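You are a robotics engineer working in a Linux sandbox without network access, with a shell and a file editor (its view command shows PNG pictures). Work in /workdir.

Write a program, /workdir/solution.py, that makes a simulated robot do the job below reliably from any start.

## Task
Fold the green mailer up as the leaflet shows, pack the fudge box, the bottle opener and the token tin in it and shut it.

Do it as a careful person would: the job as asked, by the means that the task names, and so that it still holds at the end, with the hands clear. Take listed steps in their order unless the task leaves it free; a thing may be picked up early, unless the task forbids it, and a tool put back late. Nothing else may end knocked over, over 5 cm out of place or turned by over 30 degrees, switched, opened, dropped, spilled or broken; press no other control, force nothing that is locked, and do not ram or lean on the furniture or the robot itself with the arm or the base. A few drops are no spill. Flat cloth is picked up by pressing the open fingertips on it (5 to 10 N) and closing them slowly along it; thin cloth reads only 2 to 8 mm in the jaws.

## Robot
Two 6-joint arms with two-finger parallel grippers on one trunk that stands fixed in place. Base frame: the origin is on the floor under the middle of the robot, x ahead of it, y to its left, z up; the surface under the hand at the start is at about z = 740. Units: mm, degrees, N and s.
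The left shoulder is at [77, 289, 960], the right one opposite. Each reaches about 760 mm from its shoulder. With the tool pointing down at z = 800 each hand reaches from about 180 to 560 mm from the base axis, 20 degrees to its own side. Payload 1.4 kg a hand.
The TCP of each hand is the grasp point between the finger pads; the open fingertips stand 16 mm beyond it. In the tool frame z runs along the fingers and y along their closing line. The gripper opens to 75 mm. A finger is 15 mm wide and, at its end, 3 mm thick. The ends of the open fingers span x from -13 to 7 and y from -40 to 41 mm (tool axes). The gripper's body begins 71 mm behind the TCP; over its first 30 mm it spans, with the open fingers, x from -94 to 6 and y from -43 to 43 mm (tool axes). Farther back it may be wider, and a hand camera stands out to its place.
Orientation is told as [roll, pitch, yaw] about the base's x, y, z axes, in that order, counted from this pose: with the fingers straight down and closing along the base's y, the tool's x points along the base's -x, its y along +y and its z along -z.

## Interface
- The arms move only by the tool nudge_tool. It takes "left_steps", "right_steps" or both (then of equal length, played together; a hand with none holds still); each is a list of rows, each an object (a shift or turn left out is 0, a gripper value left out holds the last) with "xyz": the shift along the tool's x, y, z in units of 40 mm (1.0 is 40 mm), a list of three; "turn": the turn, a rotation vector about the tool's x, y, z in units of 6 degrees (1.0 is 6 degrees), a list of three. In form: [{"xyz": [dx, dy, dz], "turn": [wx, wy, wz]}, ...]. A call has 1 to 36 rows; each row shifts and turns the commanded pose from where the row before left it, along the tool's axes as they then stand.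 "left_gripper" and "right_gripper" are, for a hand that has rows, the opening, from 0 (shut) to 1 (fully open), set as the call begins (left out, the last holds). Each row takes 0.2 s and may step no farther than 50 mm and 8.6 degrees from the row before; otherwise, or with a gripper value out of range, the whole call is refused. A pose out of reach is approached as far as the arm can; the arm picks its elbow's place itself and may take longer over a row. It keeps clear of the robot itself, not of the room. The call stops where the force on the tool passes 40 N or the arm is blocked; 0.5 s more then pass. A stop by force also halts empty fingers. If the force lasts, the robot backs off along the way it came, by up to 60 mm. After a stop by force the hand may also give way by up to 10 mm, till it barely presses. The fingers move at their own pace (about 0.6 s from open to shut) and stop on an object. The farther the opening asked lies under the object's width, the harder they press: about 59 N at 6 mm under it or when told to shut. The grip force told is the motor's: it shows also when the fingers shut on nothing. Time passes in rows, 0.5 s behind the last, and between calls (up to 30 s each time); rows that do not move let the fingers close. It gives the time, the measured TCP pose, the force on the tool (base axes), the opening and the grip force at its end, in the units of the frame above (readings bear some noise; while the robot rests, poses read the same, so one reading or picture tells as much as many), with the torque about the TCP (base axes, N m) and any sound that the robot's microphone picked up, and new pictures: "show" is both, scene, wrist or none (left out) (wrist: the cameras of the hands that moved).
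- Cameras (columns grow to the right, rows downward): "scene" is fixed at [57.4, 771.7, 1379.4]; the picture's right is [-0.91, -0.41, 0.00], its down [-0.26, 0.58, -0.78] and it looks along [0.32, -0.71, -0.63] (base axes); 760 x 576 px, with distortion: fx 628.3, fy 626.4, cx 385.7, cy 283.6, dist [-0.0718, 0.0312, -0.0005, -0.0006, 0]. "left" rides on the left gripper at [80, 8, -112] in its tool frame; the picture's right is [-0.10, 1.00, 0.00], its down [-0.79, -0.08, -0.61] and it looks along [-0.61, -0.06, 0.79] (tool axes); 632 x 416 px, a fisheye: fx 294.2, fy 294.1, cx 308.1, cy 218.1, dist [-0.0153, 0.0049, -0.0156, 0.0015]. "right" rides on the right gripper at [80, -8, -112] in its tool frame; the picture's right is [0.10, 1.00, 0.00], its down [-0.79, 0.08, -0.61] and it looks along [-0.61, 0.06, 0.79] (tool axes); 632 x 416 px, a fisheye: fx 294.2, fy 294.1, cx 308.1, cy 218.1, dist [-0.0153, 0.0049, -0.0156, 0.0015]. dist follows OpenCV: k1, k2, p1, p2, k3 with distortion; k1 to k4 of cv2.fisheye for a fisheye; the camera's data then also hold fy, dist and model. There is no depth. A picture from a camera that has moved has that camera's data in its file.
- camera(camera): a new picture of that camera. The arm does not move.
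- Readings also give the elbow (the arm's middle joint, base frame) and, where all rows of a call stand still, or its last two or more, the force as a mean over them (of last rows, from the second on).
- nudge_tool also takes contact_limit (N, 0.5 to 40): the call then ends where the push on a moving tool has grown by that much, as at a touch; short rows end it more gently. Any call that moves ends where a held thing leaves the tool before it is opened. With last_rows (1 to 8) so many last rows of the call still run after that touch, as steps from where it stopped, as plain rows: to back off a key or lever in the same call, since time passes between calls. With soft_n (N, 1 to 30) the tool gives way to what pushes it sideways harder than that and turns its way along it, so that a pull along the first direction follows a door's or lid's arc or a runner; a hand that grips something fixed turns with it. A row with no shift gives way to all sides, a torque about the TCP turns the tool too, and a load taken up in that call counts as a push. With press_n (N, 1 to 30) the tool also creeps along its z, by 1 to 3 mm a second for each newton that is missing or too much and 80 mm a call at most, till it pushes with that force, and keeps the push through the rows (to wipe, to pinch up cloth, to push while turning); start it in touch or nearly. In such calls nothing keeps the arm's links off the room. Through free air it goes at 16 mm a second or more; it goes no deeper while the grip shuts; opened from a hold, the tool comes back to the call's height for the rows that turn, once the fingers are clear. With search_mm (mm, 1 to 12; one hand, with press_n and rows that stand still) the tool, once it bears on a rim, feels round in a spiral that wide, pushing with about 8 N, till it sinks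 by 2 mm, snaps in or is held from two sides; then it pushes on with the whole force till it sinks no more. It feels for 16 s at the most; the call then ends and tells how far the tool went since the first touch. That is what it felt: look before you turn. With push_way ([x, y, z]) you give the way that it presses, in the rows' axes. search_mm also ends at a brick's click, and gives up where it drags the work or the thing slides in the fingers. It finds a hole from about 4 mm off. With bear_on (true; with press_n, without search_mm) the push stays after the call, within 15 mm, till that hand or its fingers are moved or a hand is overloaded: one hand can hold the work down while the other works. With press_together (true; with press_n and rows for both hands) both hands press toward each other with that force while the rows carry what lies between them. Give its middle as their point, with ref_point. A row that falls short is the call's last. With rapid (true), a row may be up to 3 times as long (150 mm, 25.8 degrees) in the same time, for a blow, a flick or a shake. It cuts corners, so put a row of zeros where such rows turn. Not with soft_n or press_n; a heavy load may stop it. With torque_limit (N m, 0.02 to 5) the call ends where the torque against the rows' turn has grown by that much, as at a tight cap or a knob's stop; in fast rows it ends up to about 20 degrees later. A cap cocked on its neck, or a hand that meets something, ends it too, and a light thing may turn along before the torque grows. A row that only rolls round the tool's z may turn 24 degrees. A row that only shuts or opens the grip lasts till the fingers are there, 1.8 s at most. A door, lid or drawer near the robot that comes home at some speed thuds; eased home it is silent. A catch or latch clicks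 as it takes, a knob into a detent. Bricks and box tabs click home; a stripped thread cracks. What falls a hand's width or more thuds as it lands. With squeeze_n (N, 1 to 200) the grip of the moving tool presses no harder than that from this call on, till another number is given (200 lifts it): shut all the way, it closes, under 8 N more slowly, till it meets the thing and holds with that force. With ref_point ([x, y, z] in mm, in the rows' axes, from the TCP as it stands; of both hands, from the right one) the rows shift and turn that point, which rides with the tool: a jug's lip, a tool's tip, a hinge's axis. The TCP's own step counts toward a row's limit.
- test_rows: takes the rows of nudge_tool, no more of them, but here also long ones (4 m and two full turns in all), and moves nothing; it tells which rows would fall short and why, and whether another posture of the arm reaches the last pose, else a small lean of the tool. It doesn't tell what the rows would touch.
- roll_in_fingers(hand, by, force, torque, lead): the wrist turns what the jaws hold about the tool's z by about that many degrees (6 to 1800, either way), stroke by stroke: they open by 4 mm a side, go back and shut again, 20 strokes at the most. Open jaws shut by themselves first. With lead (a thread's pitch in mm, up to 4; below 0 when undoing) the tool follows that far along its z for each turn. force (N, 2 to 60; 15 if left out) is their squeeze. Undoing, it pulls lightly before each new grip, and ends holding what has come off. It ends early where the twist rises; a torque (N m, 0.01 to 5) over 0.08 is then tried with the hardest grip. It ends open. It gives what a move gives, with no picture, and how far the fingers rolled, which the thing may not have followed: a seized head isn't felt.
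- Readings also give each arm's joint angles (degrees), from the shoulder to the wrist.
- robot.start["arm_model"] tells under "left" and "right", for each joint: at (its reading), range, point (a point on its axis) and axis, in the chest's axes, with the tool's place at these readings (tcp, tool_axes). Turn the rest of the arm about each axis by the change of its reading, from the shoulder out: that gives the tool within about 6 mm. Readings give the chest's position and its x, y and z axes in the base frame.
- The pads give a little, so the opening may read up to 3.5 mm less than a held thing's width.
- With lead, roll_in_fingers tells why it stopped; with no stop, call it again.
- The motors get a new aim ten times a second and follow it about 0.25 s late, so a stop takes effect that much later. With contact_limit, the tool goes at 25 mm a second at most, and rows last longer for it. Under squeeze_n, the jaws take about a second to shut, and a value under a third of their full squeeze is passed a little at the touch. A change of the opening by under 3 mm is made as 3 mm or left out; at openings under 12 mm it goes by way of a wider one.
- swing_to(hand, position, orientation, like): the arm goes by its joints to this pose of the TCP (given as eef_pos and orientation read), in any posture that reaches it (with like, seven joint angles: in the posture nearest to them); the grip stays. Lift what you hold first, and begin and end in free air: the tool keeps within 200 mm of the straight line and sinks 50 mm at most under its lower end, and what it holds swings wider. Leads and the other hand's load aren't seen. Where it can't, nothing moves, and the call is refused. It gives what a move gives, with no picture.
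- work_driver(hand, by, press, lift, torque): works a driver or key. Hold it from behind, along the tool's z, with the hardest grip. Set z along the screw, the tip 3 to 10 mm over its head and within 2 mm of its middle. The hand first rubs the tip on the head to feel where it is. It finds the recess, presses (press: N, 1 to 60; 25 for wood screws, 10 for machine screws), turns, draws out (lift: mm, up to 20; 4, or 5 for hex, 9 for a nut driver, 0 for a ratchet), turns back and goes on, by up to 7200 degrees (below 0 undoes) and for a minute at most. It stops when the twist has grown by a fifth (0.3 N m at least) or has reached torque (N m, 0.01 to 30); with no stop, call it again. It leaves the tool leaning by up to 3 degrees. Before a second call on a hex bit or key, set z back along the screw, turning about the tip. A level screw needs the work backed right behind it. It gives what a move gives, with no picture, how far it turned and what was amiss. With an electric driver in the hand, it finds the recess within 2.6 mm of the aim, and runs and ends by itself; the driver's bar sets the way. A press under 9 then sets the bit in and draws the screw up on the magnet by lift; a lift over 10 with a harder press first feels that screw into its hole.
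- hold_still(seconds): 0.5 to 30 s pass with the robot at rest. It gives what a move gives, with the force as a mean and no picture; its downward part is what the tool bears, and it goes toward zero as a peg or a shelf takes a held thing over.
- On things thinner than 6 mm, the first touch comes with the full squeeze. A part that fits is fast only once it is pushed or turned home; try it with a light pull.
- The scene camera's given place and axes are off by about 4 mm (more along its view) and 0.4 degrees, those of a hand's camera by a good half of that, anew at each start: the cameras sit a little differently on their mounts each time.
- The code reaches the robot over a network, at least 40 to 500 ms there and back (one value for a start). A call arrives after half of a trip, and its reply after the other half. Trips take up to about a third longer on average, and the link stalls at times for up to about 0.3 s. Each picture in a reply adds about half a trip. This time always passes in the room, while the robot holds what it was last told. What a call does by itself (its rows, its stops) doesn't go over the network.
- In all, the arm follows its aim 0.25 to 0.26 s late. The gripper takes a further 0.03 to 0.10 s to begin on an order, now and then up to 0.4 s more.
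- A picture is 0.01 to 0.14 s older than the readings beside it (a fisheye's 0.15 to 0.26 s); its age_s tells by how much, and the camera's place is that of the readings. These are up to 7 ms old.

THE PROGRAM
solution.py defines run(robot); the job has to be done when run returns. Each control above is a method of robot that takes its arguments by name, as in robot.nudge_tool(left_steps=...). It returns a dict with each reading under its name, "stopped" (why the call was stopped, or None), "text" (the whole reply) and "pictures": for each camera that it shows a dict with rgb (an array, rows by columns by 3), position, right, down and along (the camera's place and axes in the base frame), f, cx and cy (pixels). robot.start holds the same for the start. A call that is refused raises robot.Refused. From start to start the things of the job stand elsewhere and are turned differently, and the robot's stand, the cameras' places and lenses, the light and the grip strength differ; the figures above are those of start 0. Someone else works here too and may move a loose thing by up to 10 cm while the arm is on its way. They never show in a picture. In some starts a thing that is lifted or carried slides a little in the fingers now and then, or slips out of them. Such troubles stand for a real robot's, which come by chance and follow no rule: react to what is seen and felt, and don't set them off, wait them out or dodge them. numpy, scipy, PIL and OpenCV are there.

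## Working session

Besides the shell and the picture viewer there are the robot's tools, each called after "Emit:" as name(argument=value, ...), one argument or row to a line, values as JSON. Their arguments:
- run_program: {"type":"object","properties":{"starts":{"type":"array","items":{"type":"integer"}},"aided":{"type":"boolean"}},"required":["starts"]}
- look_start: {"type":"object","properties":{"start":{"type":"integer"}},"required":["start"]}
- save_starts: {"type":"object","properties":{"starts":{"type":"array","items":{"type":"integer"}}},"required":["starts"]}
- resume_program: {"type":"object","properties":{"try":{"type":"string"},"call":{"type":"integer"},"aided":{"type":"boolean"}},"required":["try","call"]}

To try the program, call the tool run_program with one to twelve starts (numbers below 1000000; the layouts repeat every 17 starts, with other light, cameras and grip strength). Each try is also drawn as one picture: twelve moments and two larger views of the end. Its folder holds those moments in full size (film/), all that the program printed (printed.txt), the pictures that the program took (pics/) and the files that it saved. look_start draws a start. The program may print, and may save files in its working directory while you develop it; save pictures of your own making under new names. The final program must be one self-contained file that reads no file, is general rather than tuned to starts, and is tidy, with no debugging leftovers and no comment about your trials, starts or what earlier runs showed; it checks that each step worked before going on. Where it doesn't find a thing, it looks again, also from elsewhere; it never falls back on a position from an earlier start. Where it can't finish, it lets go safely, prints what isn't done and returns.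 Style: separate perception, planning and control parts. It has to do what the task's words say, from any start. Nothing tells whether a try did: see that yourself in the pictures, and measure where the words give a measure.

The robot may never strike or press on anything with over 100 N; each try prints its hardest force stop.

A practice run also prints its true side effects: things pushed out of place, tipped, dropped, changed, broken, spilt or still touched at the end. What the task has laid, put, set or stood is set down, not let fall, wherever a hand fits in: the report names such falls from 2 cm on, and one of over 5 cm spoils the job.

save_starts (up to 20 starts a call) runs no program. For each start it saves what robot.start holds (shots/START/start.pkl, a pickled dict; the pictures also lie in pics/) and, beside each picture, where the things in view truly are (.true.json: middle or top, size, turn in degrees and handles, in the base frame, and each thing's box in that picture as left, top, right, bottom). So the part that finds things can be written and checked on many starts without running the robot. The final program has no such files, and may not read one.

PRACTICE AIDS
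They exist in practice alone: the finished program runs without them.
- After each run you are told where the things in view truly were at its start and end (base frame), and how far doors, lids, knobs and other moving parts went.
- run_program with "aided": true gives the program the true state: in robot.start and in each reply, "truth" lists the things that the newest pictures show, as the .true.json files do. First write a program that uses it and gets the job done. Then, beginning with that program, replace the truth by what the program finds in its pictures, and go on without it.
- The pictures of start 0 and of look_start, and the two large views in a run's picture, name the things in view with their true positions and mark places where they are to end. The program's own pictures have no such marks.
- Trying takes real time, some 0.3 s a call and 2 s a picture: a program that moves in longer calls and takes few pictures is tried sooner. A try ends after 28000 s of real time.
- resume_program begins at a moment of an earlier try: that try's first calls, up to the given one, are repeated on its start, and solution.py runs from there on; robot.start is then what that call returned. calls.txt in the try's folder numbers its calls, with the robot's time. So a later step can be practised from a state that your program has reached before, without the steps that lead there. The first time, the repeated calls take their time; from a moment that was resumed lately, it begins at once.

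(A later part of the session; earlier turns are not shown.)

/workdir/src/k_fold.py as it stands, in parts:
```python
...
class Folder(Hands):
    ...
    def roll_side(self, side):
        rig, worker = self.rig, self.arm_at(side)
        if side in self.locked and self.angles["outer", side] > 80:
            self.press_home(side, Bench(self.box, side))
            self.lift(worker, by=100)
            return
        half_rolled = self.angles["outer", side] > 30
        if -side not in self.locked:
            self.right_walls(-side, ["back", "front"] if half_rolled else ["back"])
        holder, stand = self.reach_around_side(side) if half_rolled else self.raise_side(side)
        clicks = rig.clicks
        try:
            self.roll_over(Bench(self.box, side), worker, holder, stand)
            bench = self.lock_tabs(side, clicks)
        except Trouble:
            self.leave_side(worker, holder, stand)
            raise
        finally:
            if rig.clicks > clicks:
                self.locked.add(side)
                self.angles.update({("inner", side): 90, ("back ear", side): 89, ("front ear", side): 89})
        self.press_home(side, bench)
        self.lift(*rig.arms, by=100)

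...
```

```bash
cd /workdir; sed -n '/== 09/,$p' runs/068_start230/log.txt | sed 's/back ear/be/g; s/front ear/fe/g; s/ lid=[-0-9.]*//; s/ tuck=[-0-9.]*//' | cut -c1-260 | head -120
```

```text
== 09 roll the right side 525.2
533.1 pinned [43.9, -13.7, 5.4] lag [0.1, -1.3, -1.4] w 0.0 F [7, 25] L be=82.6 L fe=82.9 M=[411.0, -5.0, 741.0, -91.0, 0] R be=81.6 R fe=84.5 back=81.4 front=82.0
541.4 ear held [96.9, 28.7, 44.1] lag [-1.0, 0.3, -0.1] w 2.2 F [5, 26] L be=90.0 L fe=82.9 M=[411.0, -4.0, 741.0, -91.0, 0] R be=81.5 R fe=84.5 back=81.3 front=82.0
543.8 ear down [94.0, 20.5, 35.5] lag [1.0, 1.5, 1.0] w 2.8 F [12, 25] L be=90.3 L fe=82.9 M=[411.0, -4.0, 741.0, -91.0, 0] R be=81.5 R fe=84.5 back=92.3 front=82.0
548.1 ear up [96.5, 20.5, 35.4] lag [-2.5, 2.2, 1.7] w 2.8 F [8, 26] L be=90.2 L fe=82.9 M=[411.0, -4.0, 741.0, -91.0, 0] R be=81.5 R fe=84.5 back=91.7 front=82.0
550.3 ear free [93.8, -30.6, 91.6] lag [0.7, -1.6, -3.4] w 35.8 F [5, 26] L be=82.7 L fe=82.9 M=[411.0, -4.0, 741.0, -91.0, 0] R be=81.5 R fe=84.5 back=91.7 front=82.0
561.0 tipped [44.0, -61.7, 54.5] lag [-2.2, 0.7, -2.1] w 2.5 F [6, 2] L be=82.6 L fe=82.9 L outer=4.8 L top=1.3 M=[407.0, -2.0, 757.0, -91.0, 7] R fe=84.4 back=89.5 front=87.1
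562.6 under [216.8, -16.6, 7.6] lag [-0.8, 1.6, 1.4] w 0.0 F [6, 6] L be=82.6 L fe=82.8 L outer=5.0 L top=1.3 M=[407.0, -2.0, 758.0, -91.0, 7] R be=81.5 R fe=84.4 back=89.5 front=87.2
564.9 down [35.2, -60.6, 45.6] lag [-0.2, -0.4, -1.6] w 29.5 F [5, 5] L be=82.6 L fe=82.8 M=[410.0, -5.0, 745.0, -90.0, 2] R be=81.5 R fe=84.4 R inner=3.0 R outer=4.4 R top=3.4 back=88.8 front=86.8
576.2 pinned [45.6, -13.1, 4.3] lag [-1.6, -1.9, -0.3] w 0.0 F [23, 5] L be=82.6 L fe=82.8 M=[411.0, -3.0, 741.0, -90.0, 0] R be=81.5 R fe=84.4 R inner=3.5 R outer=7.3 R top=4.0 back=88.4 front=85.7
579.4 raised [126.3, -18.5, 76.6] lag [-1.3, 3.5, -1.6] w 0.0 F [25, 3] L be=82.6 L fe=82.8 M=[411.0, -3.0, 741.0, -90.0, 0] R be=86.2 R fe=86.2 R inner=3.1 R outer=68.3 R top=4.3 back=85.3 front=85.3
582.6 rolling -2.0 [91.9, -16.2, 72.1] lag [0.9, 6.2, -1.7] w 46.9 F [24, 5] L be=82.6 L fe=82.8 M=[412.0, -3.0, 741.0, -90.0, 0] R be=92.1 R fe=92.2 R inner=9.4 R outer=90.5 R top=36.8 back=85.2 front=85.2
585.1 rolling -1.0 [75.8, -6.7, 63.6] lag [2.4, -3.3, -2.4] w 47.0 F [26, 7] L be=82.6 L fe=82.8 M=[412.0, -3.0, 741.0, -90.0, 0] R be=90.2 R fe=90.3 R inner=10.7 R outer=90.4 R top=78.1 back=85.2 front=85.2
586.7 rolling -0.4 [75.5, -6.9, 58.3] lag [2.1, -3.1, -1.4] w 47.0 F [26, 6] L be=82.6 L fe=82.8 M=[412.0, -3.0, 741.0, -90.0, 0] R be=90.0 R fe=90.0 R inner=10.4 R outer=90.4 R top=88.3 back=85.2 front=85.2
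588.3 rolling -0.6 [74.1, -6.2, 48.5] lag [3.0, -3.8, -2.5] w 47.0 F [25, 7] L be=82.6 L fe=82.8 M=[412.0, -3.0, 741.0, -90.0, 0] R be=90.0 R fe=90.0 R inner=18.3 R outer=90.4 R top=96.0 back=85.4 front=85.4
589.7 rolling -0.5 [74.4, -7.4, 33.0] lag [2.6, -2.6, -0.0] w 47.0 F [26, 6] L be=82.6 L fe=82.8 M=[412.0, -3.0, 741.0, -90.0, 0] R be=89.9 R fe=89.9 R inner=34.1 R outer=90.3 R top=97.7 back=85.7 front=85.7
592.4 near [84.0, -8.4, 18.8] lag [2.5, -1.6, 0.5] w 28.9 F [18, 5] L be=82.6 L fe=82.8 M=[412.0, -3.0, 741.0, -90.0, 0] R be=90.0 R fe=90.0 R inner=60.8 R outer=90.4 R top=98.4 back=85.9 front=85.9
594.2 gently [89.8, -7.7, 20.7] lag [5.2, -2.3, 4.3] w 18.2 F [17, 9] L be=82.5 L fe=82.8 M=[412.0, -4.0, 741.0, -91.0, 0] R be=89.4 R fe=89.4 R inner=89.5 R outer=89.0 R top=79.4 back=85.9 front=85.9
INJECT gently
600.2 left [90.4, -6.5, 98.7] lag [0.4, -2.6, -1.4] w 46.9 F [28, 2] L be=82.5 L fe=82.8 M=[412.0, -4.0, 741.0, -91.0, 0] R be=89.6 R fe=89.6 R inner=109.2 R outer=89.9 R top=69.4 back=85.9 front=85.9
TROUBLE injected
fit 0.03 [489, 422]
610.0 SEEN [412.5, 0.9] -89.9 front:88 back:87 Ro:90 Rt:90 cpu 0.2
   ERR [-0.4, -0.3, 0.0] {'Rfe': [84, 90], 'Rbe': [84, 90], 'Rt': [90, 69], 'Ri': [0, 109]}
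616.8 pinned [38.2, -12.4, 5.6] lag [5.8, -2.6, -1.6] w 0.0 F [6, 23] L be=82.5 L fe=82.8 M=[416.0, -9.0, 741.0, -89.0, 0] R be=88.8 R fe=88.8 R inner=77.1 R outer=84.7 R top=57.0 back=85.7 front=85.5
625.1 ear held [93.7, 27.3, 44.4] lag [2.3, 1.7, -0.4] w 2.2 F [5, 22] L be=88.1 L fe=82.8 M=[417.0, -9.0, 741.0, -89.0, 0] R be=88.8 R fe=88.8 R inner=77.1 R outer=84.8 R top=57.2 front=85.5
627.5 ear down [90.4, 23.2, 38.4] lag [4.6, -1.2, -1.9] w 2.9 F [13, 22] L be=89.0 L fe=82.8 M=[417.0, -9.0, 741.0, -89.0, 0] R be=89.3 R fe=88.8 R inner=78.6 R outer=84.8 R top=55.7 back=91.5 front=85.5
631.9 ear up [93.0, 23.0, 38.4] lag [-2.7, 2.3, 1.6] w 2.8 F [7, 22] L be=88.9 L fe=82.8 M=[417.0, -9.0, 741.0, -89.0, 0] R be=89.3 R fe=88.8 R inner=78.9 R outer=84.8 R top=55.4 back=91.3 front=85.5
634.0 ear free [88.3, -28.0, 93.4] lag [2.7, -2.2, -3.0] w 35.8 F [4, 24] L be=82.7 L fe=82.7 M=[417.0, -9.0, 741.0, -89.0, 0] R be=89.3 R fe=88.8 R inner=78.9 R outer=84.8 R top=55.5 back=91.3 front=85.5
641.3 ear held [90.3, -27.1, 44.3] lag [5.7, -1.9, -0.3] w 2.5 F [3, 22] L be=82.7 L fe=91.8 M=[418.0, -8.0, 741.0, -89.0, 0] R be=89.3 R fe=89.0 R inner=79.2 R outer=84.8 R top=55.4 back=91.3 front=88.3
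643.7 ear down [90.2, -23.5, 41.5] lag [4.8, 1.5, -5.0] w 2.5 F [16, 20] L be=82.7 L fe=92.8 M=[418.0, -8.0, 741.0, -89.0, 0] R be=89.3 R fe=89.3 R inner=79.5 R outer=84.8 R top=54.8 back=91.3 front=91.5
648.0 ear up [89.4, -23.6, 43.2] lag [0.8, -2.1, -0.0] w 2.5 F [8, 20] L be=82.7 L fe=92.2 M=[418.0, -8.0, 741.0, -89.0, 0] R be=89.3 R fe=89.3 R inner=79.9 R outer=84.8 R top=54.6 back=91.3 front=91.0
650.2 ear free [87.7, -59.9, 110.7] lag [3.7, 0.5, -0.5] w 35.5 F [2, 19] L be=82.7 L fe=83.0 M=[418.0, -8.0, 741.0, -89.0, 0] R be=89.3 R fe=89.3 R inner=79.7 R outer=84.8 R top=54.7 back=91.3 front=91.0
660.8 pinned [41.2, -15.4, 4.3] lag [2.8, 0.4, -0.3] w 0.0 F [25, 3] L be=82.6 L fe=80.1 M=[416.0, -17.0, 741.0, -88.0, 0] R fe=85.2 R inner=62.6 R outer=50.9 R top=53.4 back=89.1 front=88.1
663.0 around [111.7, -11.8, 58.8] lag [-2.0, 1.8, 3.7] w 47.0 F [27, 4] L be=82.6 L fe=80.1 M=[416.0, -17.0, 741.0, -88.0, 0] R be=87.9 R fe=87.6 R inner=62.6 R outer=72.3 R top=53.4 back=88.7 front=87.5
664.4 rolling -2.0 [98.4, -11.2, 63.6] lag [-5.7, 1.2, 6.9] w 47.2 F [27, 6] L be=82.6 L fe=80.1 M=[416.0, -17.0, 741.0, -88.0, 0] R be=90.0 R fe=90.0 R inner=62.6 R outer=90.4 R top=53.4 back=88.7 front=87.5
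667.0 rolling -1.0 [90.5, -10.8, 53.8] lag [-12.3, 0.8, 7.4] w 47.2 F [27, 7] L be=82.6 L fe=80.0 M=[416.0, -17.0, 741.0, -88.0, 0] R be=90.0 R fe=90.0 R inner=62.6 R outer=90.4 R top=53.4 back=88.7 front=87.5
668.6 rolling -4.1 [88.4, -11.3, 52.0] lag [-10.9, 1.3, 4.9] w 47.4 F [26, 9] L be=82.6 L fe=79.7 M=[416.0, -17.0, 741.0, -88.0, 0] R be=90.0 R fe=90.0 R inner=62.6 R outer=90.4 R top=53.4 back=88.7 front=87.5
670.1 rolling -7.5 [86.8, -12.0, 46.7] lag [-9.7, 2.0, -0.7] w 47.8 F [26, 13] L be=82.6 L fe=79.7 M=[416.0, -17.0, 741.0, -88.0, 0] R be=90.0 R fe=90.0 R inner=63.8 R outer=90.4 R top=57.6 back=88.7 front=87.5
672.1 rolling -10.6 [86.9, -14.3, 36.9] lag [-9.9, 4.3, -3.9] w 47.6 F [27, 17] L be=82.5 L fe=79.7 M=[416.0, -17.0, 741.0, -88.0, 0] R be=91.8 R fe=92.0 R inner=70.6 R outer=90.4 R top=62.5 back=88.6 front=87.4
674.9 near [99.4, -13.3, 17.4] lag [-12.9, 3.3, 1.9] w 31.2 F [18, 7] L be=82.5 L fe=79.7 M=[416.0, -17.0, 741.0, -88.0, 0] R be=90.1 R fe=90.2 R inner=85.6 R outer=90.4 R top=76.1 back=88.6 front=87.4
676.6 gently [107.4, -14.5, 17.7] lag [-12.4, 4.6, 7.3] w 11.9 F [18, 7] L be=82.5 L fe=79.7 M=[416.0, -17.0, 741.0, -88.0, 0] R be=90.0 R fe=90.0 R inner=108.8 R outer=90.4 R top=68.7 back=88.6 front=87.4
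677.4 shut [108.6, -14.6, 18.3] lag [-13.6, 4.6, 6.7] w 8.8 F [20, 5] L be=82.5 L fe=79.7 M=[416.0, -17.0, 742.0, -88.0, 0] R be=89.9 R fe=89.9 R inner=111.5 R outer=90.3 R top=68.5 back=88.6 front=87.4
679.7 tilt [95.0, -13.9, 18.5] lag [0.0, 3.9, 4.0] w 9.8 F [18, 11] L be=82.5 L fe=79.6 M=[416.0, -17.0, 741.0, -88.0, 0] R be=90.0 R fe=90.0 R inner=108.6 R outer=90.4 R top=71.5 back=88.6 front=87.4
  TXT 681.3 heard: click, click
681.3 dragged [95.1, -12.6, 8.2] lag [-0.1, 2.6, 6.5] w 9.5 F [18, 21] L be=82.5 L fe=79.6 M=[416.0, -17.0, 741.0, -88.0, 0] R be=90.0 R fe=90.0 R inner=100.4 R outer=90.4 R top=80.0 back=88.6 front=87.4
684.0 open [93.8, -10.4, 25.5] lag [1.2, 0.4, 1.5] w 45.4 F [19, 3] L be=82.5 L fe=79.3 M=[416.0, -17.0, 741.0, -88.0, 0] R be=89.5 R fe=89.5 R inner=98.7 R outer=89.6 R top=80.5 back=88.6 front=87.7
692.7 pressed [88.1, -6.1, 65.4] lag [2.9, -3.9, -0.4] w 0.0 F [17, 20] L be=82.5 L fe=78.8 M=[416.0, -17.0, 741.0, -88.0, 0] R be=90.0 R fe=90.0 R inner=86.4 R outer=90.4 R top=94.1 back=88.6 front=87.9
fit 0.02 [497, 396]
698.5 SEEN [417.4, -10.5] -88.0 front:88 back:90 Ro:90 Rt:90 cpu 0.3
   ERR [0.3, 0.2, 0.0] {'Lfe': [84, 67], 'Rt': [90, 95], 'Ri': [90, 86]}
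== 10 roll the left side 698.5
707.5 tipped [43.5, -63.4, 50.1] lag [-1.8, 2.4, 2.2] w 2.5 F [2, 7] L fe=67.0 M=[413.0, -19.0, 754.0, -89.0, 7] R be=89.5 R fe=89.5 R inner=85.6 R outer=89.6 R top=93.8 back=88.6 front=88.1
709.1 under [215.5, -17.0, 8.1] lag [0.5, 2.0, 0.9] w 0.0 F [6, 6] L fe=67.0 M=[413.0, -18.0, 754.0, -88.0, 8] R be=89.5 R fe=89.5 R inner=85.6 R outer=89.6 R top=93.8 back=88.6 front=88.2
711.4 down [35.3, -61.4, 44.6] lag [-0.3, 0.4, -0.6] w 29.5 F [5, 7] L fe=67.0 L inner=2.6 L outer=3.5 L top=2.7 M=[414.0, -18.0, 746.0, -89.0, 2] R be=89.5 R fe=89.5 R inner=85.6 R outer=89.6 R top=93.8 back=88.6 front=88.2
722.5 pinned [41.3, -12.0, 5.8] lag [2.7, -3.0, -1.8] w 0.0 F [4, 23] L fe=67.0 L inner=3.4 L outer=6.9 L top=3.8 M=[414.0, -21.0, 741.0, -89.0, 0] R be=89.5 R fe=89.5 R inner=85.6 R outer=89.6 R top=93.7 back=88.7 front=88.2
725.8 raised [124.5, -17.5, 72.9] lag [0.5, 2.5, 2.1] w 0.0 F [4, 26] L be=82.5 L fe=68.3 L inner=11.5 L outer=15.7 L top=96.0 M=[414.0, -21.0, 741.0, -89.0, 0] R be=89.5 R fe=89.5 R inner=85.6 R outer=89.6 R top=93.7 front=86.7
729.1 rolling -2.0 [87.5, -17.1, 72.7] lag [5.2, 7.1, -2.2] w 46.8 F [4, 25] L be=83.9 L fe=84.0 L inner=7.5 L outer=10.6 M=[414.0, -20.0, 741.0, -89.0, 0] R be=89.5 R fe=89.5 R inner=85.7 R outer=89.6 R top=93.7 back=88.7 front=87.9
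731.7 rolling -1.0 [74.1, -10.6, 60.8] lag [4.1, 0.6, 0.4] w 46.8 F [5, 26] L be=82.7 L fe=76.1 L outer=5.8 M=[414.0, -20.0, 741.0, -89.0, 0] R be=89.5 R fe=89.5 R inner=85.7 R outer=89.6 R top=93.7 back=88.7 front=88.4
733.4 rolling 0.0 [78.2, -8.4, 54.2] lag [-0.7, -1.6, 2.7] w 46.8 F [5, 26] L be=82.7 L fe=69.6 L outer=5.8 M=[414.0, -20.0, 741.0, -89.0, 0] R be=89.5 R fe=89.5 R inner=85.7 R outer=89.6 R top=93.7 back=88.7 front=89.2
735.0 rolling -0.8 [73.8, -13.4, 42.3] lag [3.3, 3.4, 3.7] w 46.8 F [5, 26] L be=82.7 L fe=62.4 L outer=5.8 M=[414.0, -20.0, 741.0, -89.0, 0] R be=89.5 R fe=89.5 R inner=85.7 R outer=89.6 R top=93.7 back=88.7 front=89.3
736.4 rolling -0.7 [74.2, -12.5, 29.0] lag [2.8, 2.5, 4.0] w 46.8 F [5, 26] L be=82.7 L fe=51.4 L outer=4.8 L top=66.8 M=[414.0, -20.0, 741.0, -89.0, 0] R be=89.5 R fe=89.5 R inner=85.7 R outer=89.6 R top=93.7 back=88.7 front=89.3
739.0 near [75.4, -14.0, 15.7] lag [11.1, 4.0, 3.6] w 29.4 F [3, 19] L be=82.7 L fe=41.8 L outer=3.8 L top=66.6 M=[415.0, -20.0, 741.0, -89.0, 0] R be=89.5 R fe=89.5 R inner=85.7 R outer=89.6 R top=93.7 back=88.7 front=89.3
740.5 gently [88.3, -9.2, 26.8] lag [6.7, -0.8, -1.8] w 6.6 F [5, 18] L be=82.7 L fe=58.0 L outer=3.8 L top=66.6 M=[415.0, -20.0, 741.0, -89.0, 0] R be=89.5 R fe=89.5 R inner=85.7 R outer=89.6 R top=93.7 front=89.3
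741.3 shut [88.1, -10.5, 26.0] lag [6.9, 0.5, -1.0] w 0.0 F [5, 18] L be=82.7 L fe=63.2 L outer=3.8 L top=66.6 M=[415.0, -20.0, 741.0, -89.0, 0] R be=89.5 R fe=89.5 R inner=85.7 R outer=89.6 R top=93.7 front=89.3
745.7 left [-88.3, -9.3, 101.7] lag [-6.7, -0.7, -1.7] w 47.2 F [3, 26] L be=82.7 L fe=63.9 M=[415.0, -20.0, 741.0, -89.0, 0] R be=89.5 R fe=89.5 R inner=85.7 R outer=89.6 R top=93.7 back=88.7 front=89.3
TROUBLE the side wall is not between the fingers
fit 0.02 [452, 430]
755.4 SEEN [415.9, -15.6] -88.5 front:88 back:89 Lo:5 Lt:65 cpu 0.2
   ERR [-0.3, -0.9, -0.5] {'Lfe': [84, 64], 'Rt': [90, 94], 'Ri': [90, 86]}
764.1 tipped [45.2, -63.4, 50.6] lag [-3.5, 2.4, 1.8] w 2.5 F [2, 6] L fe=64.0 L outer=3.8 L top=66.5 M=[410.0, -28.0, 753.0, -89.0, 7] R be=89.5 R fe=89.5 R inner=85.7 R outer=89.6 R top=93.6 back=88.7 front=89.2
765.7 under [214.9, -16.7, 8.2] lag [1.1, 1.7, 0.8] w 0.0 F [5, 5] L fe=64.0 L outer=3.8 L top=66.5 M=[410.0, -28.0, 754.0, -89.0, 7] R be=89.5 R fe=89.5 R inner=85.7 R outer=89.6 R top=93.6 back=88.7 front=89.2
768.0 down [35.6, -61.6, 45.5] lag [-0.6, 0.6, -1.5] w 29.5 F [5, 6] L fe=64.0 L outer=3.8 L top=66.5 M=[411.0, -25.0, 741.0, -90.0, 0] R be=89.5 R fe=89.5 R inner=85.7 R outer=89.6 R top=93.6 back=88.7 front=89.2
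779.2 pinned [42.3, -10.0, 5.8] lag [1.7, -5.1, -1.8] w 0.0 F [5, 25] L fe=64.0 L outer=3.8 L top=66.5 M=[410.0, -25.0, 741.0, -90.0, 0] R be=89.5 R fe=89.5 R inner=85.8 R outer=89.6 R top=93.5 back=88.7 front=89.0
782.2 raised [121.6, -18.7, 77.8] lag [3.4, 3.7, -2.8] w 0.0 F [2, 26] L be=82.7 L fe=64.0 L inner=1.3 L outer=6.3 L top=67.0 M=[410.0, -25.0, 741.0, -90.0, 0] R be=89.5 R fe=89.5 R inner=85.8 R outer=89.6 R top=93.5 front=89.0
785.5 rolling -2.0 [87.8, -15.7, 72.2] lag [5.0, 5.7, -1.7] w 47.2 F [5, 26] L be=82.7 L fe=85.7 L outer=3.2 M=[410.0, -25.0, 741.0, -90.0, 0] R be=89.5 R fe=89.5 R inner=85.8 R outer=89.6 R top=93.5 back=88.8 front=89.0
788.1 rolling -1.0 [74.2, -12.2, 57.8] lag [3.9, 2.2, 3.4] w 47.2 F [5, 27] L be=82.7 L fe=76.8 L outer=3.2 M=[410.0, -25.0, 741.0, -90.0, 0] R be=89.5 R fe=89.5 R inner=85.8 R outer=89.6 R top=93.5 back=88.8 front=89.0
789.7 rolling -0.0 [79.1, -11.2, 52.7] lag [-1.6, 1.2, 4.2] w 47.2 F [5, 26] L be=82.6 L fe=69.6 L outer=3.2 M=[410.0, -25.0, 741.0, -90.0, 0] R be=89.5 R fe=89.5 R inner=85.8 R outer=89.6 R top=93.5 back=88.8 front=89.0
791.3 rolling -1.1 [73.5, -15.0, 40.2] lag [3.6, 5.0, 5.9] w 47.2 F [5, 27] L be=82.6 L fe=63.9 L outer=3.2 L top=64.9 M=[410.0, -25.0, 741.0, -90.0, 0] R be=89.5 R fe=89.5 R inner=85.8 R outer=89.6 R top=93.5 back=88.8 front=89.0
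792.7 rolling -0.9 [72.7, -16.0, 26.3] lag [4.3, 6.0, 6.7] w 47.2 F [5, 27] L be=82.6 L fe=52.6 L outer=3.2 L top=64.9 M=[410.0, -24.0, 741.0, -90.0, 0] R be=89.5 R fe=89.5 R inner=85.8 R outer=89.6 R top=93.5 back=88.8 front=89.0
795.5 near [76.4, -14.8, 14.0] lag [10.2, 4.8, 5.3] w 27.6 F [5, 18] L be=82.6 L fe=47.0 L outer=3.2 L top=64.9 M=[410.0, -24.0, 741.0, -90.0, 0] R be=89.5 R fe=89.5 R inner=85.9 R outer=89.6 R top=93.5 back=88.8 front=89.4
797.1 gently [89.3, -10.1, 27.1] lag [5.7, 0.1, -2.1] w 1.9 F [5, 18] L be=82.6 L fe=63.8 L outer=3.2 L top=64.9 M=[410.0, -24.0, 741.0, -90.0, 0] R be=89.5 R fe=89.5 R inner=85.9 R outer=89.6 R top=93.5 front=89.4
797.9 shut [88.9, -10.3, 27.1] lag [6.1, 0.3, -2.1] w 0.0 F [4, 18] L be=82.6 L fe=63.9 L outer=3.2 L top=64.9 M=[410.0, -24.0, 741.0, -90.0, 0] R be=89.5 R fe=89.5 R inner=85.9 R outer=89.6 R top=93.5 front=89.4
802.2 left [-88.7, -10.2, 103.4] lag [-6.3, 0.2, -3.4] w 46.6 F [3, 25] L be=82.6 L fe=63.9 M=[410.0, -24.0, 741.0, -90.0, 0] R be=89.5 R fe=89.5 R inner=85.9 R outer=89.6 R top=93.5 back=88.8 front=89.4
TROUBLE the side wall is not between the fingers
fit 0.01 [452, 439]
812.2 SEEN [412.2, -19.3] -89.4 front:88 back:90 Lo:3 Lt:64 cpu 0.2
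   ERR [-0.0, -0.5, -0.4] {'Lfe': [84, 64], 'Rt': [90, 94], 'Ri': [90, 86]}
821.1 tipped [42.7, -63.6, 50.4] lag [-1.0, 2.6, 1.9] w 2.5 F [1, 7] L fe=64.0 L outer=3.5 L top=64.8 M=[407.0, -26.0, 756.0, -90.0, 7] R be=89.5 R fe=89.5 R inner=86.0 R outer=89.6 R top=93.4 back=88.8 front=89.1
822.7 under [213.8, -17.2, 9.2] lag [2.2, 2.2, -0.2] w 0.0 F [5, 5] L fe=64.0 L outer=3.5 L top=64.8 M=[407.0, -26.0, 756.0, -90.0, 8] R be=89.5 R fe=89.5 R inner=86.0 R outer=89.6 R top=93.4 back=88.8 front=89.1
825.1 down [35.8, -61.4, 44.7] lag [-0.8, 0.4, -0.7] w 29.5 F [5, 6] L fe=64.0 L outer=3.5 L top=64.8 M=[408.0, -26.0, 741.0, -90.0, 0] R be=89.5 R fe=89.5 R inner=86.0 R outer=89.6 R top=93.4 back=88.8 front=89.1
836.2 pinned [40.8, -13.0, 5.8] lag [3.2, -2.0, -1.8] w 0.0 F [4, 25] L fe=64.0 L outer=3.6 L top=64.8 M=[407.0, -26.0, 741.0, -91.0, 0] R be=89.5 R fe=89.5 R inner=86.1 R outer=89.6 R top=93.3 back=88.8 front=88.8
839.4 raised [121.5, -17.0, 76.7] lag [3.5, 2.0, -1.7] w 0.0 F [2, 27] L be=82.6 L fe=64.0 L outer=3.6 L top=64.8 M=[407.0, -26.0, 741.0, -91.0, 0] R be=89.5 R fe=89.5 R inner=86.1 R outer=89.6 R top=93.3 front=88.8
842.6 rolling -2.0 [87.4, -14.5, 71.2] lag [5.4, 4.5, -0.8] w 47.2 F [5, 26] L be=82.6 L fe=84.6 L outer=3.0 M=[407.0, -26.0, 741.0, -91.0, 0] R be=89.5 R fe=89.5 R inner=86.1 R outer=89.6 R top=93.3 back=88.8 front=88.8
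845.2 rolling -1.0 [73.6, -13.3, 58.4] lag [4.6, 3.3, 2.9] w 47.2 F [5, 26] L be=82.6 L fe=77.4 L outer=3.0 M=[408.0, -26.0, 741.0, -91.0, 0] R be=89.5 R fe=89.5 R inner=86.1 R outer=89.6 R top=93.3 back=88.9 front=88.8
846.8 rolling 0.1 [79.1, -11.0, 52.6] lag [-1.6, 1.0, 4.3] w 47.2 F [6, 26] L be=82.6 L fe=70.5 L outer=3.0 M=[408.0, -26.0, 741.0, -91.0, 0] R be=89.5 R fe=89.5 R inner=86.1 R outer=89.6 R top=93.3 back=88.9 front=88.9
848.4 rolling -0.9 [74.5, -14.3, 41.0] lag [2.6, 4.3, 5.0] w 47.2 F [5, 27] L be=82.6 L fe=66.6 L outer=3.1 L top=64.3 M=[408.0, -26.0, 741.0, -91.0, 0] R be=89.5 R fe=89.5 R inner=86.1 R outer=89.6 R top=93.3 back=88.9 front=88.9
849.8 rolling -1.0 [73.1, -15.3, 27.0] lag [3.9, 5.3, 6.0] w 47.2 F [5, 27] L be=82.6 L fe=54.6 L outer=3.1 L top=64.3 M=[408.0, -26.0, 741.0, -91.0, 0] R be=89.5 R fe=89.5 R inner=86.1 R outer=89.6 R top=93.3 back=88.9 front=88.9
852.5 near [77.5, -16.5, 13.0] lag [9.1, 6.5, 6.3] w 27.6 F [5, 19] L be=82.6 L fe=44.9 L outer=3.1 L top=64.3 M=[408.0, -25.0, 741.0, -91.0, 0] R be=89.5 R fe=89.5 R inner=86.1 R outer=89.6 R top=93.2 back=88.9 front=89.2
854.1 gently [87.5, -10.1, 26.2] lag [7.5, 0.1, -1.2] w 2.3 F [4, 18] L be=82.6 L fe=63.8 L outer=3.1 L top=64.3 M=[408.0, -25.0, 741.0, -91.0, 0] R be=89.5 R fe=89.5 R inner=86.1 R outer=89.6 R top=93.2 back=88.9 front=89.2
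854.9 shut [87.6, -10.0, 26.2] lag [7.4, 0.0, -1.2] w 0.0 F [5, 18] L be=82.6 L fe=63.8 L outer=3.1 L top=64.3 M=[408.0, -25.0, 741.0, -91.0, 0] R be=89.5 R fe=89.5 R inner=86.1 R outer=89.6 R top=93.2 back=88.9 front=89.2
859.2 left [-86.9, -8.8, 102.0] lag [-8.1, -1.2, -2.0] w 47.3 F [3, 25] L be=82.6 L fe=63.8 M=[408.0, -25.0, 741.0, -91.0, 0] R be=89.5 R fe=89.5 R inner=86.1 R outer=89.6 R top=93.2 back=88.9 front=89.2
TROUBLE the side wall is not between the fingers
fit 0.02 [457, 444]
869.4 SEEN [410.1, -20.4] -90.1 front:88 back:90 Lo:3 Lt:63 cpu 0.3
   ERR [0.8, -0.5, -0.1] {'Lfe': [84, 64], 'Rt': [90, 93], 'Ri': [90, 86]}
878.3 tipped [41.7, -64.0, 51.8] lag [0.1, 3.0, 0.6] w 2.5 F [1, 6] L fe=63.9 L outer=3.4 L top=64.3 M=[404.0, -26.0, 756.0, -90.0, 7] R be=89.5 R fe=89.5 R inner=86.2 R outer=89.6 R top=93.1 back=89.0 front=89.0
879.9 under [215.0, -17.1, 8.8] lag [1.0, 2.1, 0.2] w 0.0 F [5, 5] L fe=63.9 L outer=3.4 L top=64.3 M=[404.0, -25.0, 757.0, -90.0, 8] R be=89.5 R fe=89.5 R inner=86.2 R outer=89.6 R top=93.1 back=89.0 front=89.0
882.3 down [35.3, -62.0, 44.5] lag [-0.3, 1.0, -0.5] w 29.5 F [5, 6] L fe=63.9 L outer=3.5 L top=64.3 M=[405.0, -26.0, 741.0, -91.0, 0] R be=89.5 R fe=89.5 R inner=86.2 R outer=89.6 R top=93.1 back=89.0 front=89.0
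893.7 pinned [40.7, -12.3, 6.0] lag [3.3, -2.7, -2.0] w 0.0 F [5, 25] L fe=63.9 L outer=3.6 L top=64.3 M=[406.0, -26.0, 741.0, -91.0, 0] R be=89.5 R fe=89.5 R inner=86.2 R outer=89.6 R top=93.1 back=89.0 front=89.0
897.0 raised [119.2, -16.8, 79.3] lag [5.8, 1.8, -4.4] w 0.0 F [2, 25] L be=82.5 L fe=63.9 L outer=3.8 L top=64.3 M=[406.0, -25.0, 741.0, -91.0, 0] R be=89.5 R fe=89.5 R inner=86.2 R outer=89.6 R top=93.1 front=89.0
900.4 rolling -2.0 [86.3, -14.5, 72.1] lag [6.5, 4.5, -1.7] w 46.6 F [5, 25] L be=82.5 L fe=88.0 L outer=3.8 M=[407.0, -25.0, 741.0, -91.0, 0] R be=89.5 R fe=89.5 R inner=86.2 R outer=89.6 R top=93.1 back=89.0 front=89.0
903.0 rolling -1.0 [74.1, -13.2, 59.0] lag [4.0, 3.2, 2.3] w 46.6 F [5, 26] L be=82.5 L fe=79.6 L outer=3.8 M=[407.0, -25.0, 741.0, -91.0, 0] R be=89.5 R fe=89.5 R inner=86.2 R outer=89.6 R top=93.1 back=89.0 front=89.0
904.6 rolling 0.0 [79.2, -11.4, 52.2] lag [-1.7, 1.4, 4.6] w 46.6 F [5, 26] L be=82.5 L fe=72.0 L outer=3.8 M=[407.0, -25.0, 741.0, -91.0, 0] R be=89.5 R fe=89.5 R inner=86.2 R outer=89.6 R top=93.1 back=89.0 front=89.0
906.2 rolling -1.1 [73.5, -15.5, 41.3] lag [3.6, 5.5, 4.8] w 46.6 F [5, 25] L be=82.5 L fe=68.4 L outer=3.8 L top=64.3 M=[407.0, -25.0, 741.0, -91.0, 0] R be=89.5 R fe=89.5 R inner=86.2 R outer=89.6 R top=93.1 back=89.0 front=89.0
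907.6 rolling -0.9 [72.6, -16.1, 27.1] lag [4.4, 6.1, 5.9] w 46.6 F [5, 26] L be=82.5 L fe=57.5 L outer=3.8 L top=64.3 M=[407.0, -25.0, 741.0, -91.0, 0] R be=89.5 R fe=89.5 R inner=86.3 R outer=89.6 R top=93.1 back=89.0 front=89.0
910.1 near [76.1, -17.7, 13.5] lag [10.5, 7.7, 5.8] w 28.4 F [4, 18] L be=82.5 L fe=48.1 L outer=3.8 L top=64.3 M=[407.0, -25.0, 741.0, -91.0, 0] R be=89.5 R fe=89.5 R inner=86.3 R outer=89.6 R top=93.1 back=89.0 front=89.3
911.9 gently [88.3, -10.5, 27.1] lag [6.7, 0.5, -2.1] w 0.0 F [5, 17] L be=82.5 L fe=63.8 L outer=3.8 L top=64.3 M=[407.0, -25.0, 741.0, -91.0, 0] R be=89.5 R fe=89.5 R inner=86.3 R outer=89.6 R top=93.1 back=89.0 front=89.3
912.7 shut [88.2, -10.3, 26.5] lag [6.8, 0.3, -1.5] w 0.0 F [5, 17] L be=82.5 L fe=63.8 L outer=3.8 L top=64.3 M=[407.0, -25.0, 741.0, -91.0, 0] R be=89.5 R fe=89.5 R inner=86.3 R outer=89.6 R top=93.1 back=89.0 front=89.3
916.9 left [-88.0, -9.1, 104.9] lag [-7.0, -0.9, -4.9] w 46.9 F [2, 27] L be=82.5 L fe=63.8 M=[407.0, -25.0, 741.0, -91.0, 0] R be=89.5 R fe=89.5 R inner=86.3 R outer=89.6 R top=93.0 back=89.0 front=89.3
```

```bash
cd /workdir; for s in 235 252 229; do echo == $s; sed -n '/== 09/,$p' runs/068_start$s/log.txt | grep -E "near|gently|shut|tilt|dragged|heard|open|left \[|INJ|pressed|SEEN|ERR|around" | sed 's/back ear/be/g; s/front ear/fe/g; s/ lid=[-0-9.]*//; s/ tuck=[-0-9.]*//; s/[LR] [bf]e=[-0-9.]* //g' | cut -c1-230; done
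```

```text
== 235
648.0 near [83.9, -9.2, 19.8] lag [2.7, -0.8, -0.5] w 28.6 F [21, 6] M=[409.0, 4.0, 741.0, -90.0, 0] R inner=60.2 R outer=90.4 R top=98.8 back=87.4 front=86.2
650.1 gently [88.6, -8.0, 20.8] lag [6.4, -2.0, 4.2] w 20.1 F [20, 9] M=[409.0, 3.0, 741.0, -91.0, 0] R inner=82.9 R outer=89.0 R top=83.8 back=87.4 front=86.2
651.2 shut [94.2, -9.4, 21.8] lag [0.8, -0.6, 3.2] w 8.7 F [19, 7] M=[410.0, 2.0, 741.0, -91.0, 0] R inner=110.3 R outer=89.9 R top=69.8 back=87.0 front=86.2
653.6 tilt [95.3, -9.2, 22.4] lag [-0.3, -0.8, 0.2] w 9.5 F [19, 12] M=[410.0, 2.0, 741.0, -91.0, 0] R inner=104.9 R outer=90.4 R top=75.3 back=87.0 front=86.2
  TXT 655.5 heard: click, click
655.5 dragged [95.9, -7.9, 16.6] lag [-0.9, -2.1, -1.9] w 9.7 F [19, 24] M=[410.0, 2.0, 741.0, -91.0, 0] R inner=98.6 R outer=90.4 R top=81.7 back=87.0 front=86.2
659.1 open [96.6, -6.9, 26.7] lag [-1.6, -3.1, 0.3] w 45.2 F [19, 4] M=[410.0, 2.0, 741.0, -91.0, 0] R inner=97.4 R outer=89.6 R top=81.9 back=87.7 front=87.8
668.2 pressed [90.4, -9.3, 67.1] lag [0.6, -0.7, -2.1] w 0.0 F [18, 23] M=[410.0, 2.0, 741.0, -91.0, 0] R inner=86.3 R outer=90.4 R top=94.1 back=88.1 front=88.1
674.2 SEEN [421.3, 5.6] -90.3 front:88 back:89 Ro:90 Rt:90 cpu 0.3
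   ERR [0.7, 0.1, 0.1] {'Rt': [90, 93], 'Ri': [90, 86]}
723.0 near [83.4, -7.8, 20.9] lag [3.1, -2.2, -1.6] w 28.6 F [7, 18] L inner=59.9 L outer=90.4 L top=99.1 M=[413.0, -2.0, 741.0, -91.0, 0] R inner=86.2 R outer=89.6 R top=93.2 front=88.2
INJECT near
730.6 left [-81.2, -10.4, 94.4] lag [-1.3, 1.4, 0.3] w 47.4 F [2, 27] L inner=32.4 L outer=51.7 L top=58.4 M=[413.0, -1.0, 741.0, -91.0, 0] R inner=86.2 R outer=89.6 R top=93.2 front=88.2
741.9 SEEN [425.8, 3.0] -91.0 front:88 back:88 Lo:51 Lt:90 cpu 0.2
   ERR [2.1, 1.6, -0.6] {'Lt': [90, 58], 'Li': [-1, 32], 'Rt': [90, 93], 'Ri': [90, 86]}
757.2 around [109.5, -13.4, 63.2] lag [0.3, 3.4, -0.7] w 47.4 F [4, 27] L inner=32.6 L outer=62.9 L top=62.2 M=[414.0, -1.0, 741.0, -92.0, 0] R inner=86.2 R outer=89.6 R top=93.1 front=88.1
771.2 near [86.0, -11.7, 18.8] lag [0.5, 1.7, 0.4] w 28.6 F [8, 19] L inner=62.4 L outer=90.4 L top=97.2 M=[414.0, -1.0, 741.0, -92.0, 0] R inner=86.2 R outer=89.6 R top=93.1 front=88.2
773.5 gently [92.0, -10.4, 19.9] lag [3.0, 0.4, 5.1] w 18.9 F [8, 19] L inner=88.0 L outer=89.0 L top=80.4 M=[414.0, -1.0, 741.0, -92.0, 0] R inner=86.2 R outer=89.6 R top=93.1 front=88.2
774.6 shut [96.1, -10.6, 20.4] lag [-1.1, 0.6, 4.6] w 8.5 F [6, 18] L inner=109.9 L outer=90.0 L top=70.2 M=[415.0, -1.0, 741.0, -92.0, 0] R inner=86.2 R outer=89.6 R top=93.1 front=88.2
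777.3 tilt [94.8, -10.7, 20.7] lag [0.2, 0.7, 1.8] w 9.7 F [11, 17] L inner=104.7 L outer=90.4 L top=75.5 M=[415.0, -1.0, 741.0, -92.0, 0] R inner=86.2 R outer=89.6 R top=93.1 front=88.2
  TXT 779.1 heard: click, click
779.1 dragged [95.3, -9.5, 15.6] lag [-0.3, -0.5, -0.9] w 9.5 F [25, 17] L inner=100.0 L outer=90.4 L top=80.3 M=[415.0, -1.0, 741.0, -92.0, 0] R inner=86.3 R outer=89.6 R top=93.1 front=88.2
782.9 open [95.3, -8.4, 25.8] lag [-0.3, -1.6, 1.2] w 45.2 F [6, 19] L inner=98.6 L outer=89.6 L top=80.7 M=[415.0, -1.0, 741.0, -92.0, 0] R inner=86.3 R outer=89.6 R top=93.1 front=89.0
790.6 pressed [87.8, -8.0, 65.6] lag [3.2, -2.0, -0.6] w 0.0 F [20, 17] L inner=86.4 L outer=90.4 L top=94.1 M=[415.0, -1.0, 741.0, -92.0, 0] R inner=86.3 R outer=89.6 R top=93.1 front=89.3
796.3 SEEN [426.0, 3.9] -91.0 front:88 back:89 Lo:90 Lt:90 cpu 0.3
   ERR [1.4, 1.4, 0.4] {'Lt': [90, 94], 'Li': [90, 86], 'Rt': [90, 93], 'Ri': [90, 86]}
== 252
571.5 near [78.9, -6.0, 19.6] lag [7.7, -4.0, -0.3] w 28.2 F [19, 5] M=[405.0, 3.0, 741.0, -90.0, 0] R inner=61.5 R outer=89.9 R top=98.4 back=86.1 front=86.1
573.4 gently [86.0, -5.8, 21.7] lag [9.0, -4.2, 3.3] w 17.3 F [16, 9] M=[405.0, 1.0, 741.0, -91.0, 0] R inner=92.3 R outer=89.1 R top=77.6 back=86.0 front=86.1
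INJECT gently
580.1 left [84.1, -6.1, 102.1] lag [4.9, -0.4, -4.3] w 46.9 F [27, 1] M=[406.0, 1.0, 741.0, -91.0, 0] R inner=60.0 R outer=51.1 R top=56.0 back=86.0 front=86.1
590.5 SEEN [416.5, 4.3] -90.5 front:88 back:87 Ro:50 Rt:87 cpu 0.2
   ERR [0.9, 0.0, -0.1] {'Rt': [87, 56], 'Ri': [0, 60]}
649.2 around [109.4, -13.6, 61.1] lag [0.4, 3.6, 1.4] w 47.0 F [26, 4] M=[409.0, -2.0, 741.0, -89.0, 0] R inner=59.8 R outer=62.4 R top=55.6 back=89.9 front=85.0
661.2 near [90.0, -17.3, 12.5] lag [-3.5, 7.3, 6.7] w 28.3 F [17, 7] M=[410.0, -2.0, 741.0, -89.0, 0] R inner=84.9 R outer=90.4 R top=78.9 back=89.8 front=85.0
663.3 gently [97.9, -17.6, 18.5] lag [-2.9, 7.6, 6.5] w 8.9 F [17, 4] M=[410.0, -2.0, 741.0, -89.0, 0] R inner=109.8 R outer=90.1 R top=70.3 back=89.7 front=84.9
664.3 shut [98.7, -17.1, 18.5] lag [-3.7, 7.1, 6.5] w 8.6 F [17, 4] M=[410.0, -2.0, 741.0, -89.0, 0] R inner=109.8 R outer=90.1 R top=70.3 back=89.7 front=84.9
666.7 tilt [94.8, -16.5, 19.3] lag [0.2, 6.5, 3.2] w 10.0 F [16, 14] M=[410.0, -2.0, 741.0, -89.0, 0] R inner=105.3 R outer=90.4 R top=74.9 back=89.8 front=85.0
  TXT 668.4 heard: click, click
668.4 dragged [95.0, -14.6, 7.1] lag [-0.0, 4.6, 7.6] w 9.7 F [15, 21] M=[410.0, -2.0, 741.0, -89.0, 0] R inner=98.1 R outer=90.4 R top=82.2 back=89.7 front=85.8
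671.3 open [100.2, -14.6, 23.3] lag [-5.2, 4.6, 3.7] w 44.6 F [18, 5] M=[410.0, -2.0, 741.0, -89.0, 0] R inner=97.1 R outer=89.6 R top=82.2 back=89.7 front=88.1
681.8 pressed [87.3, -6.1, 66.5] lag [3.7, -3.9, -1.5] w 0.0 F [16, 22] M=[410.0, -2.0, 741.0, -89.0, 0] R inner=86.3 R outer=90.4 R top=94.1 back=89.8 front=88.2
687.5 SEEN [420.3, 1.9] -89.0 front:88 back:91 Ro:90 Rt:90 cpu 0.3
   ERR [0.6, 1.6, 0.4] {'Rt': [90, 94], 'Ri': [90, 86]}
731.9 near [82.9, -7.6, 20.4] lag [3.6, -2.4, -1.2] w 28.4 F [6, 19] L inner=59.9 L outer=90.4 L top=99.1 M=[410.0, -7.0, 741.0, -90.0, 0] R inner=86.0 R outer=89.6 R top=93.3 front=88.2
734.0 gently [87.3, -6.1, 21.9] lag [7.7, -3.9, 3.1] w 20.4 F [8, 19] L inner=80.6 L outer=89.0 L top=85.4 M=[410.0, -7.0, 741.0, -90.0, 0] R inner=86.0 R outer=89.6 R top=93.3 front=88.2
734.9 shut [92.8, -7.1, 23.0] lag [2.2, -2.9, 2.0] w 8.6 F [6, 17] L inner=107.5 L outer=89.9 L top=72.7 M=[410.0, -6.0, 741.0, -90.0, 0] R inner=86.0 R outer=89.6 R top=93.3 front=88.0
737.3 tilt [95.2, -7.1, 22.9] lag [-0.2, -2.9, -0.4] w 9.8 F [12, 17] L inner=101.9 L outer=90.4 L top=78.4 M=[410.0, -6.0, 741.0, -90.0, 0] R inner=86.0 R outer=89.6 R top=93.3 front=88.0
  TXT 739.1 heard: click, click
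739.1 dragged [95.2, -6.3, 11.3] lag [-0.2, -3.7, 3.4] w 9.7 F [19, 18] L inner=100.1 L outer=90.4 L top=80.2 M=[410.0, -6.0, 741.0, -90.0, 0] R inner=86.0 R outer=89.6 R top=93.3 front=88.0
742.1 open [95.6, -9.1, 22.3] lag [-0.6, -0.9, 4.7] w 45.4 F [4, 19] L inner=98.9 L outer=89.6 L top=80.3 M=[411.0, -6.0, 741.0, -90.0, 0] R inner=86.1 R outer=89.6 R top=93.3 front=89.0
752.9 pressed [89.0, -6.3, 65.7] lag [2.0, -3.7, -0.7] w 0.0 F [20, 15] L inner=86.3 L outer=90.4 L top=94.1 M=[411.0, -6.0, 741.0, -90.0, 0] R inner=86.1 R outer=89.6 R top=93.3 front=89.3
758.5 SEEN [421.5, -1.7] -89.2 front:90 back:91 Lo:90 Lt:90 cpu 0.2
   ERR [0.8, 0.0, 0.2] {'Lt': [90, 94], 'Li': [90, 85], 'Rt': [90, 93], 'Ri': [90, 86]}
== 229
604.4 near [80.3, -6.7, 21.3] lag [6.2, -3.3, -2.0] w 31.0 F [16, 6] M=[421.0, 0.0, 741.0, -89.0, 0] R inner=57.2 R outer=90.4 R top=99.2 back=87.3 front=86.1
606.4 gently [86.5, -5.5, 22.5] lag [8.5, -4.5, 2.5] w 19.3 F [17, 8] M=[421.0, 0.0, 741.0, -89.0, 0] R inner=84.7 R outer=89.0 R top=82.6 back=87.3 front=86.1
607.8 shut [91.4, -6.5, 23.2] lag [3.6, -3.5, 1.8] w 8.6 F [15, 6] M=[421.0, 0.0, 741.0, -89.0, 0] R inner=106.1 R outer=89.8 R top=74.2 back=87.1 front=86.1
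610.3 tilt [94.9, -7.0, 22.3] lag [0.2, -3.0, 0.3] w 9.7 F [15, 12] M=[421.0, 0.0, 741.0, -89.0, 0] R inner=101.0 R outer=90.4 R top=79.4 back=87.2 front=86.1
  TXT 612.1 heard: click, click
612.1 dragged [94.3, -6.9, 17.3] lag [0.7, -3.1, -2.6] w 9.6 F [15, 25] M=[421.0, 0.0, 741.0, -89.0, 0] R inner=100.6 R outer=90.4 R top=79.8 back=87.2 front=86.1
615.4 open [95.0, -8.0, 25.8] lag [-0.0, -2.0, 1.2] w 45.4 F [17, 5] M=[421.0, 0.0, 741.0, -89.0, 0] R inner=99.3 R outer=89.6 R top=80.0 back=87.7 front=87.7
626.1 pressed [88.6, -8.6, 65.1] lag [2.4, -1.4, -0.1] w 0.0 F [14, 20] M=[421.0, -1.0, 741.0, -89.0, 0] R inner=86.3 R outer=90.4 R top=94.1 back=88.0 front=88.1
631.9 SEEN [417.8, 3.6] -88.8 front:77 back:88 Ro:90 Rt:90 cpu 1.8
   ERR [1.9, -0.0, -0.3] {'Rt': [90, 94], 'Ri': [90, 86]}
678.5 near [84.0, -6.5, 21.1] lag [2.5, -3.5, -1.8] w 28.4 F [7, 21] L inner=60.0 L outer=90.4 L top=99.0 M=[424.0, -4.0, 741.0, -89.0, 0] R inner=85.6 R outer=89.6 R top=93.7 front=88.2
INJECT near
685.4 left [-80.2, -2.8, 97.0] lag [-3.0, -4.8, -2.2] w 47.2 F [3, 30] L inner=32.2 L top=58.1 M=[424.0, -4.0, 741.0, -89.0, 0] R inner=85.6 R outer=89.6 R top=93.7 front=88.2
696.1 SEEN [421.7, -0.4] -89.6 front:88 back:88 Lo:51 Lt:90 cpu 0.3
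   ERR [2.8, -0.1, -1.2] {'Lt': [90, 58], 'Li': [2, 32], 'Rt': [90, 94], 'Ri': [90, 86]}
710.4 around [108.3, -10.8, 62.8] lag [1.4, 0.8, -0.4] w 47.0 F [2, 28] L inner=32.9 L outer=63.9 L top=62.0 M=[425.0, -4.0, 741.0, -89.0, 0] R inner=85.6 R outer=89.6 R top=93.7 front=88.3
722.9 near [87.4, -10.6, 18.2] lag [-0.9, 0.6, 1.1] w 29.4 F [6, 21] L inner=61.9 L outer=90.4 L top=97.6 M=[426.0, -3.0, 741.0, -89.0, 0] R inner=85.7 R outer=89.6 R top=93.7 front=88.3
725.1 gently [93.2, -9.0, 19.4] lag [1.8, -1.0, 5.6] w 18.2 F [7, 21] L inner=90.8 L outer=89.3 L top=78.3 M=[426.0, -3.0, 741.0, -89.0, 0] R inner=85.7 R outer=89.6 R top=93.7 front=88.3
726.1 shut [97.3, -9.6, 19.6] lag [-2.3, -0.4, 5.4] w 8.4 F [6, 19] L inner=111.0 L outer=90.0 L top=69.1 M=[426.0, -3.0, 741.0, -89.0, 0] R inner=85.7 R outer=89.6 R top=93.7 front=88.3
728.6 tilt [94.9, -9.7, 19.2] lag [0.1, -0.3, 3.3] w 9.6 F [11, 20] L inner=106.1 L outer=90.4 L top=74.1 M=[426.0, -3.0, 741.0, -89.0, 0] R inner=85.7 R outer=89.6 R top=93.7 front=88.3
  TXT 730.3 heard: click, click
730.3 dragged [95.2, -8.8, 13.9] lag [-0.2, -1.2, 0.8] w 9.6 F [23, 20] L inner=100.3 L outer=90.4 L top=80.0 M=[426.0, -3.0, 741.0, -89.0, 0] R inner=85.7 R outer=89.6 R top=93.7 front=88.4
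733.3 open [97.4, -11.0, 21.1] lag [-2.4, 1.0, 5.9] w 45.4 F [5, 21] L inner=99.0 L outer=89.6 L top=80.2 M=[427.0, -3.0, 741.0, -89.0, 0] R inner=85.7 R outer=89.6 R top=93.6 front=89.0
742.8 pressed [89.6, -9.0, 65.0] lag [1.4, -1.0, 0.0] w 0.0 F [23, 17] L inner=86.3 L outer=90.4 L top=94.1 M=[427.0, -3.0, 741.0, -89.0, 0] R inner=85.7 R outer=89.6 R top=93.6 front=89.3
748.4 SEEN [423.9, 1.5] -89.1 front:88 back:90 Lo:90 Lt:90 cpu 0.2
   ERR [1.9, -0.2, -0.7] {'Lt': [90, 94], 'Li': [90, 86], 'Rt': [90, 94], 'Ri': [90, 86]}
```

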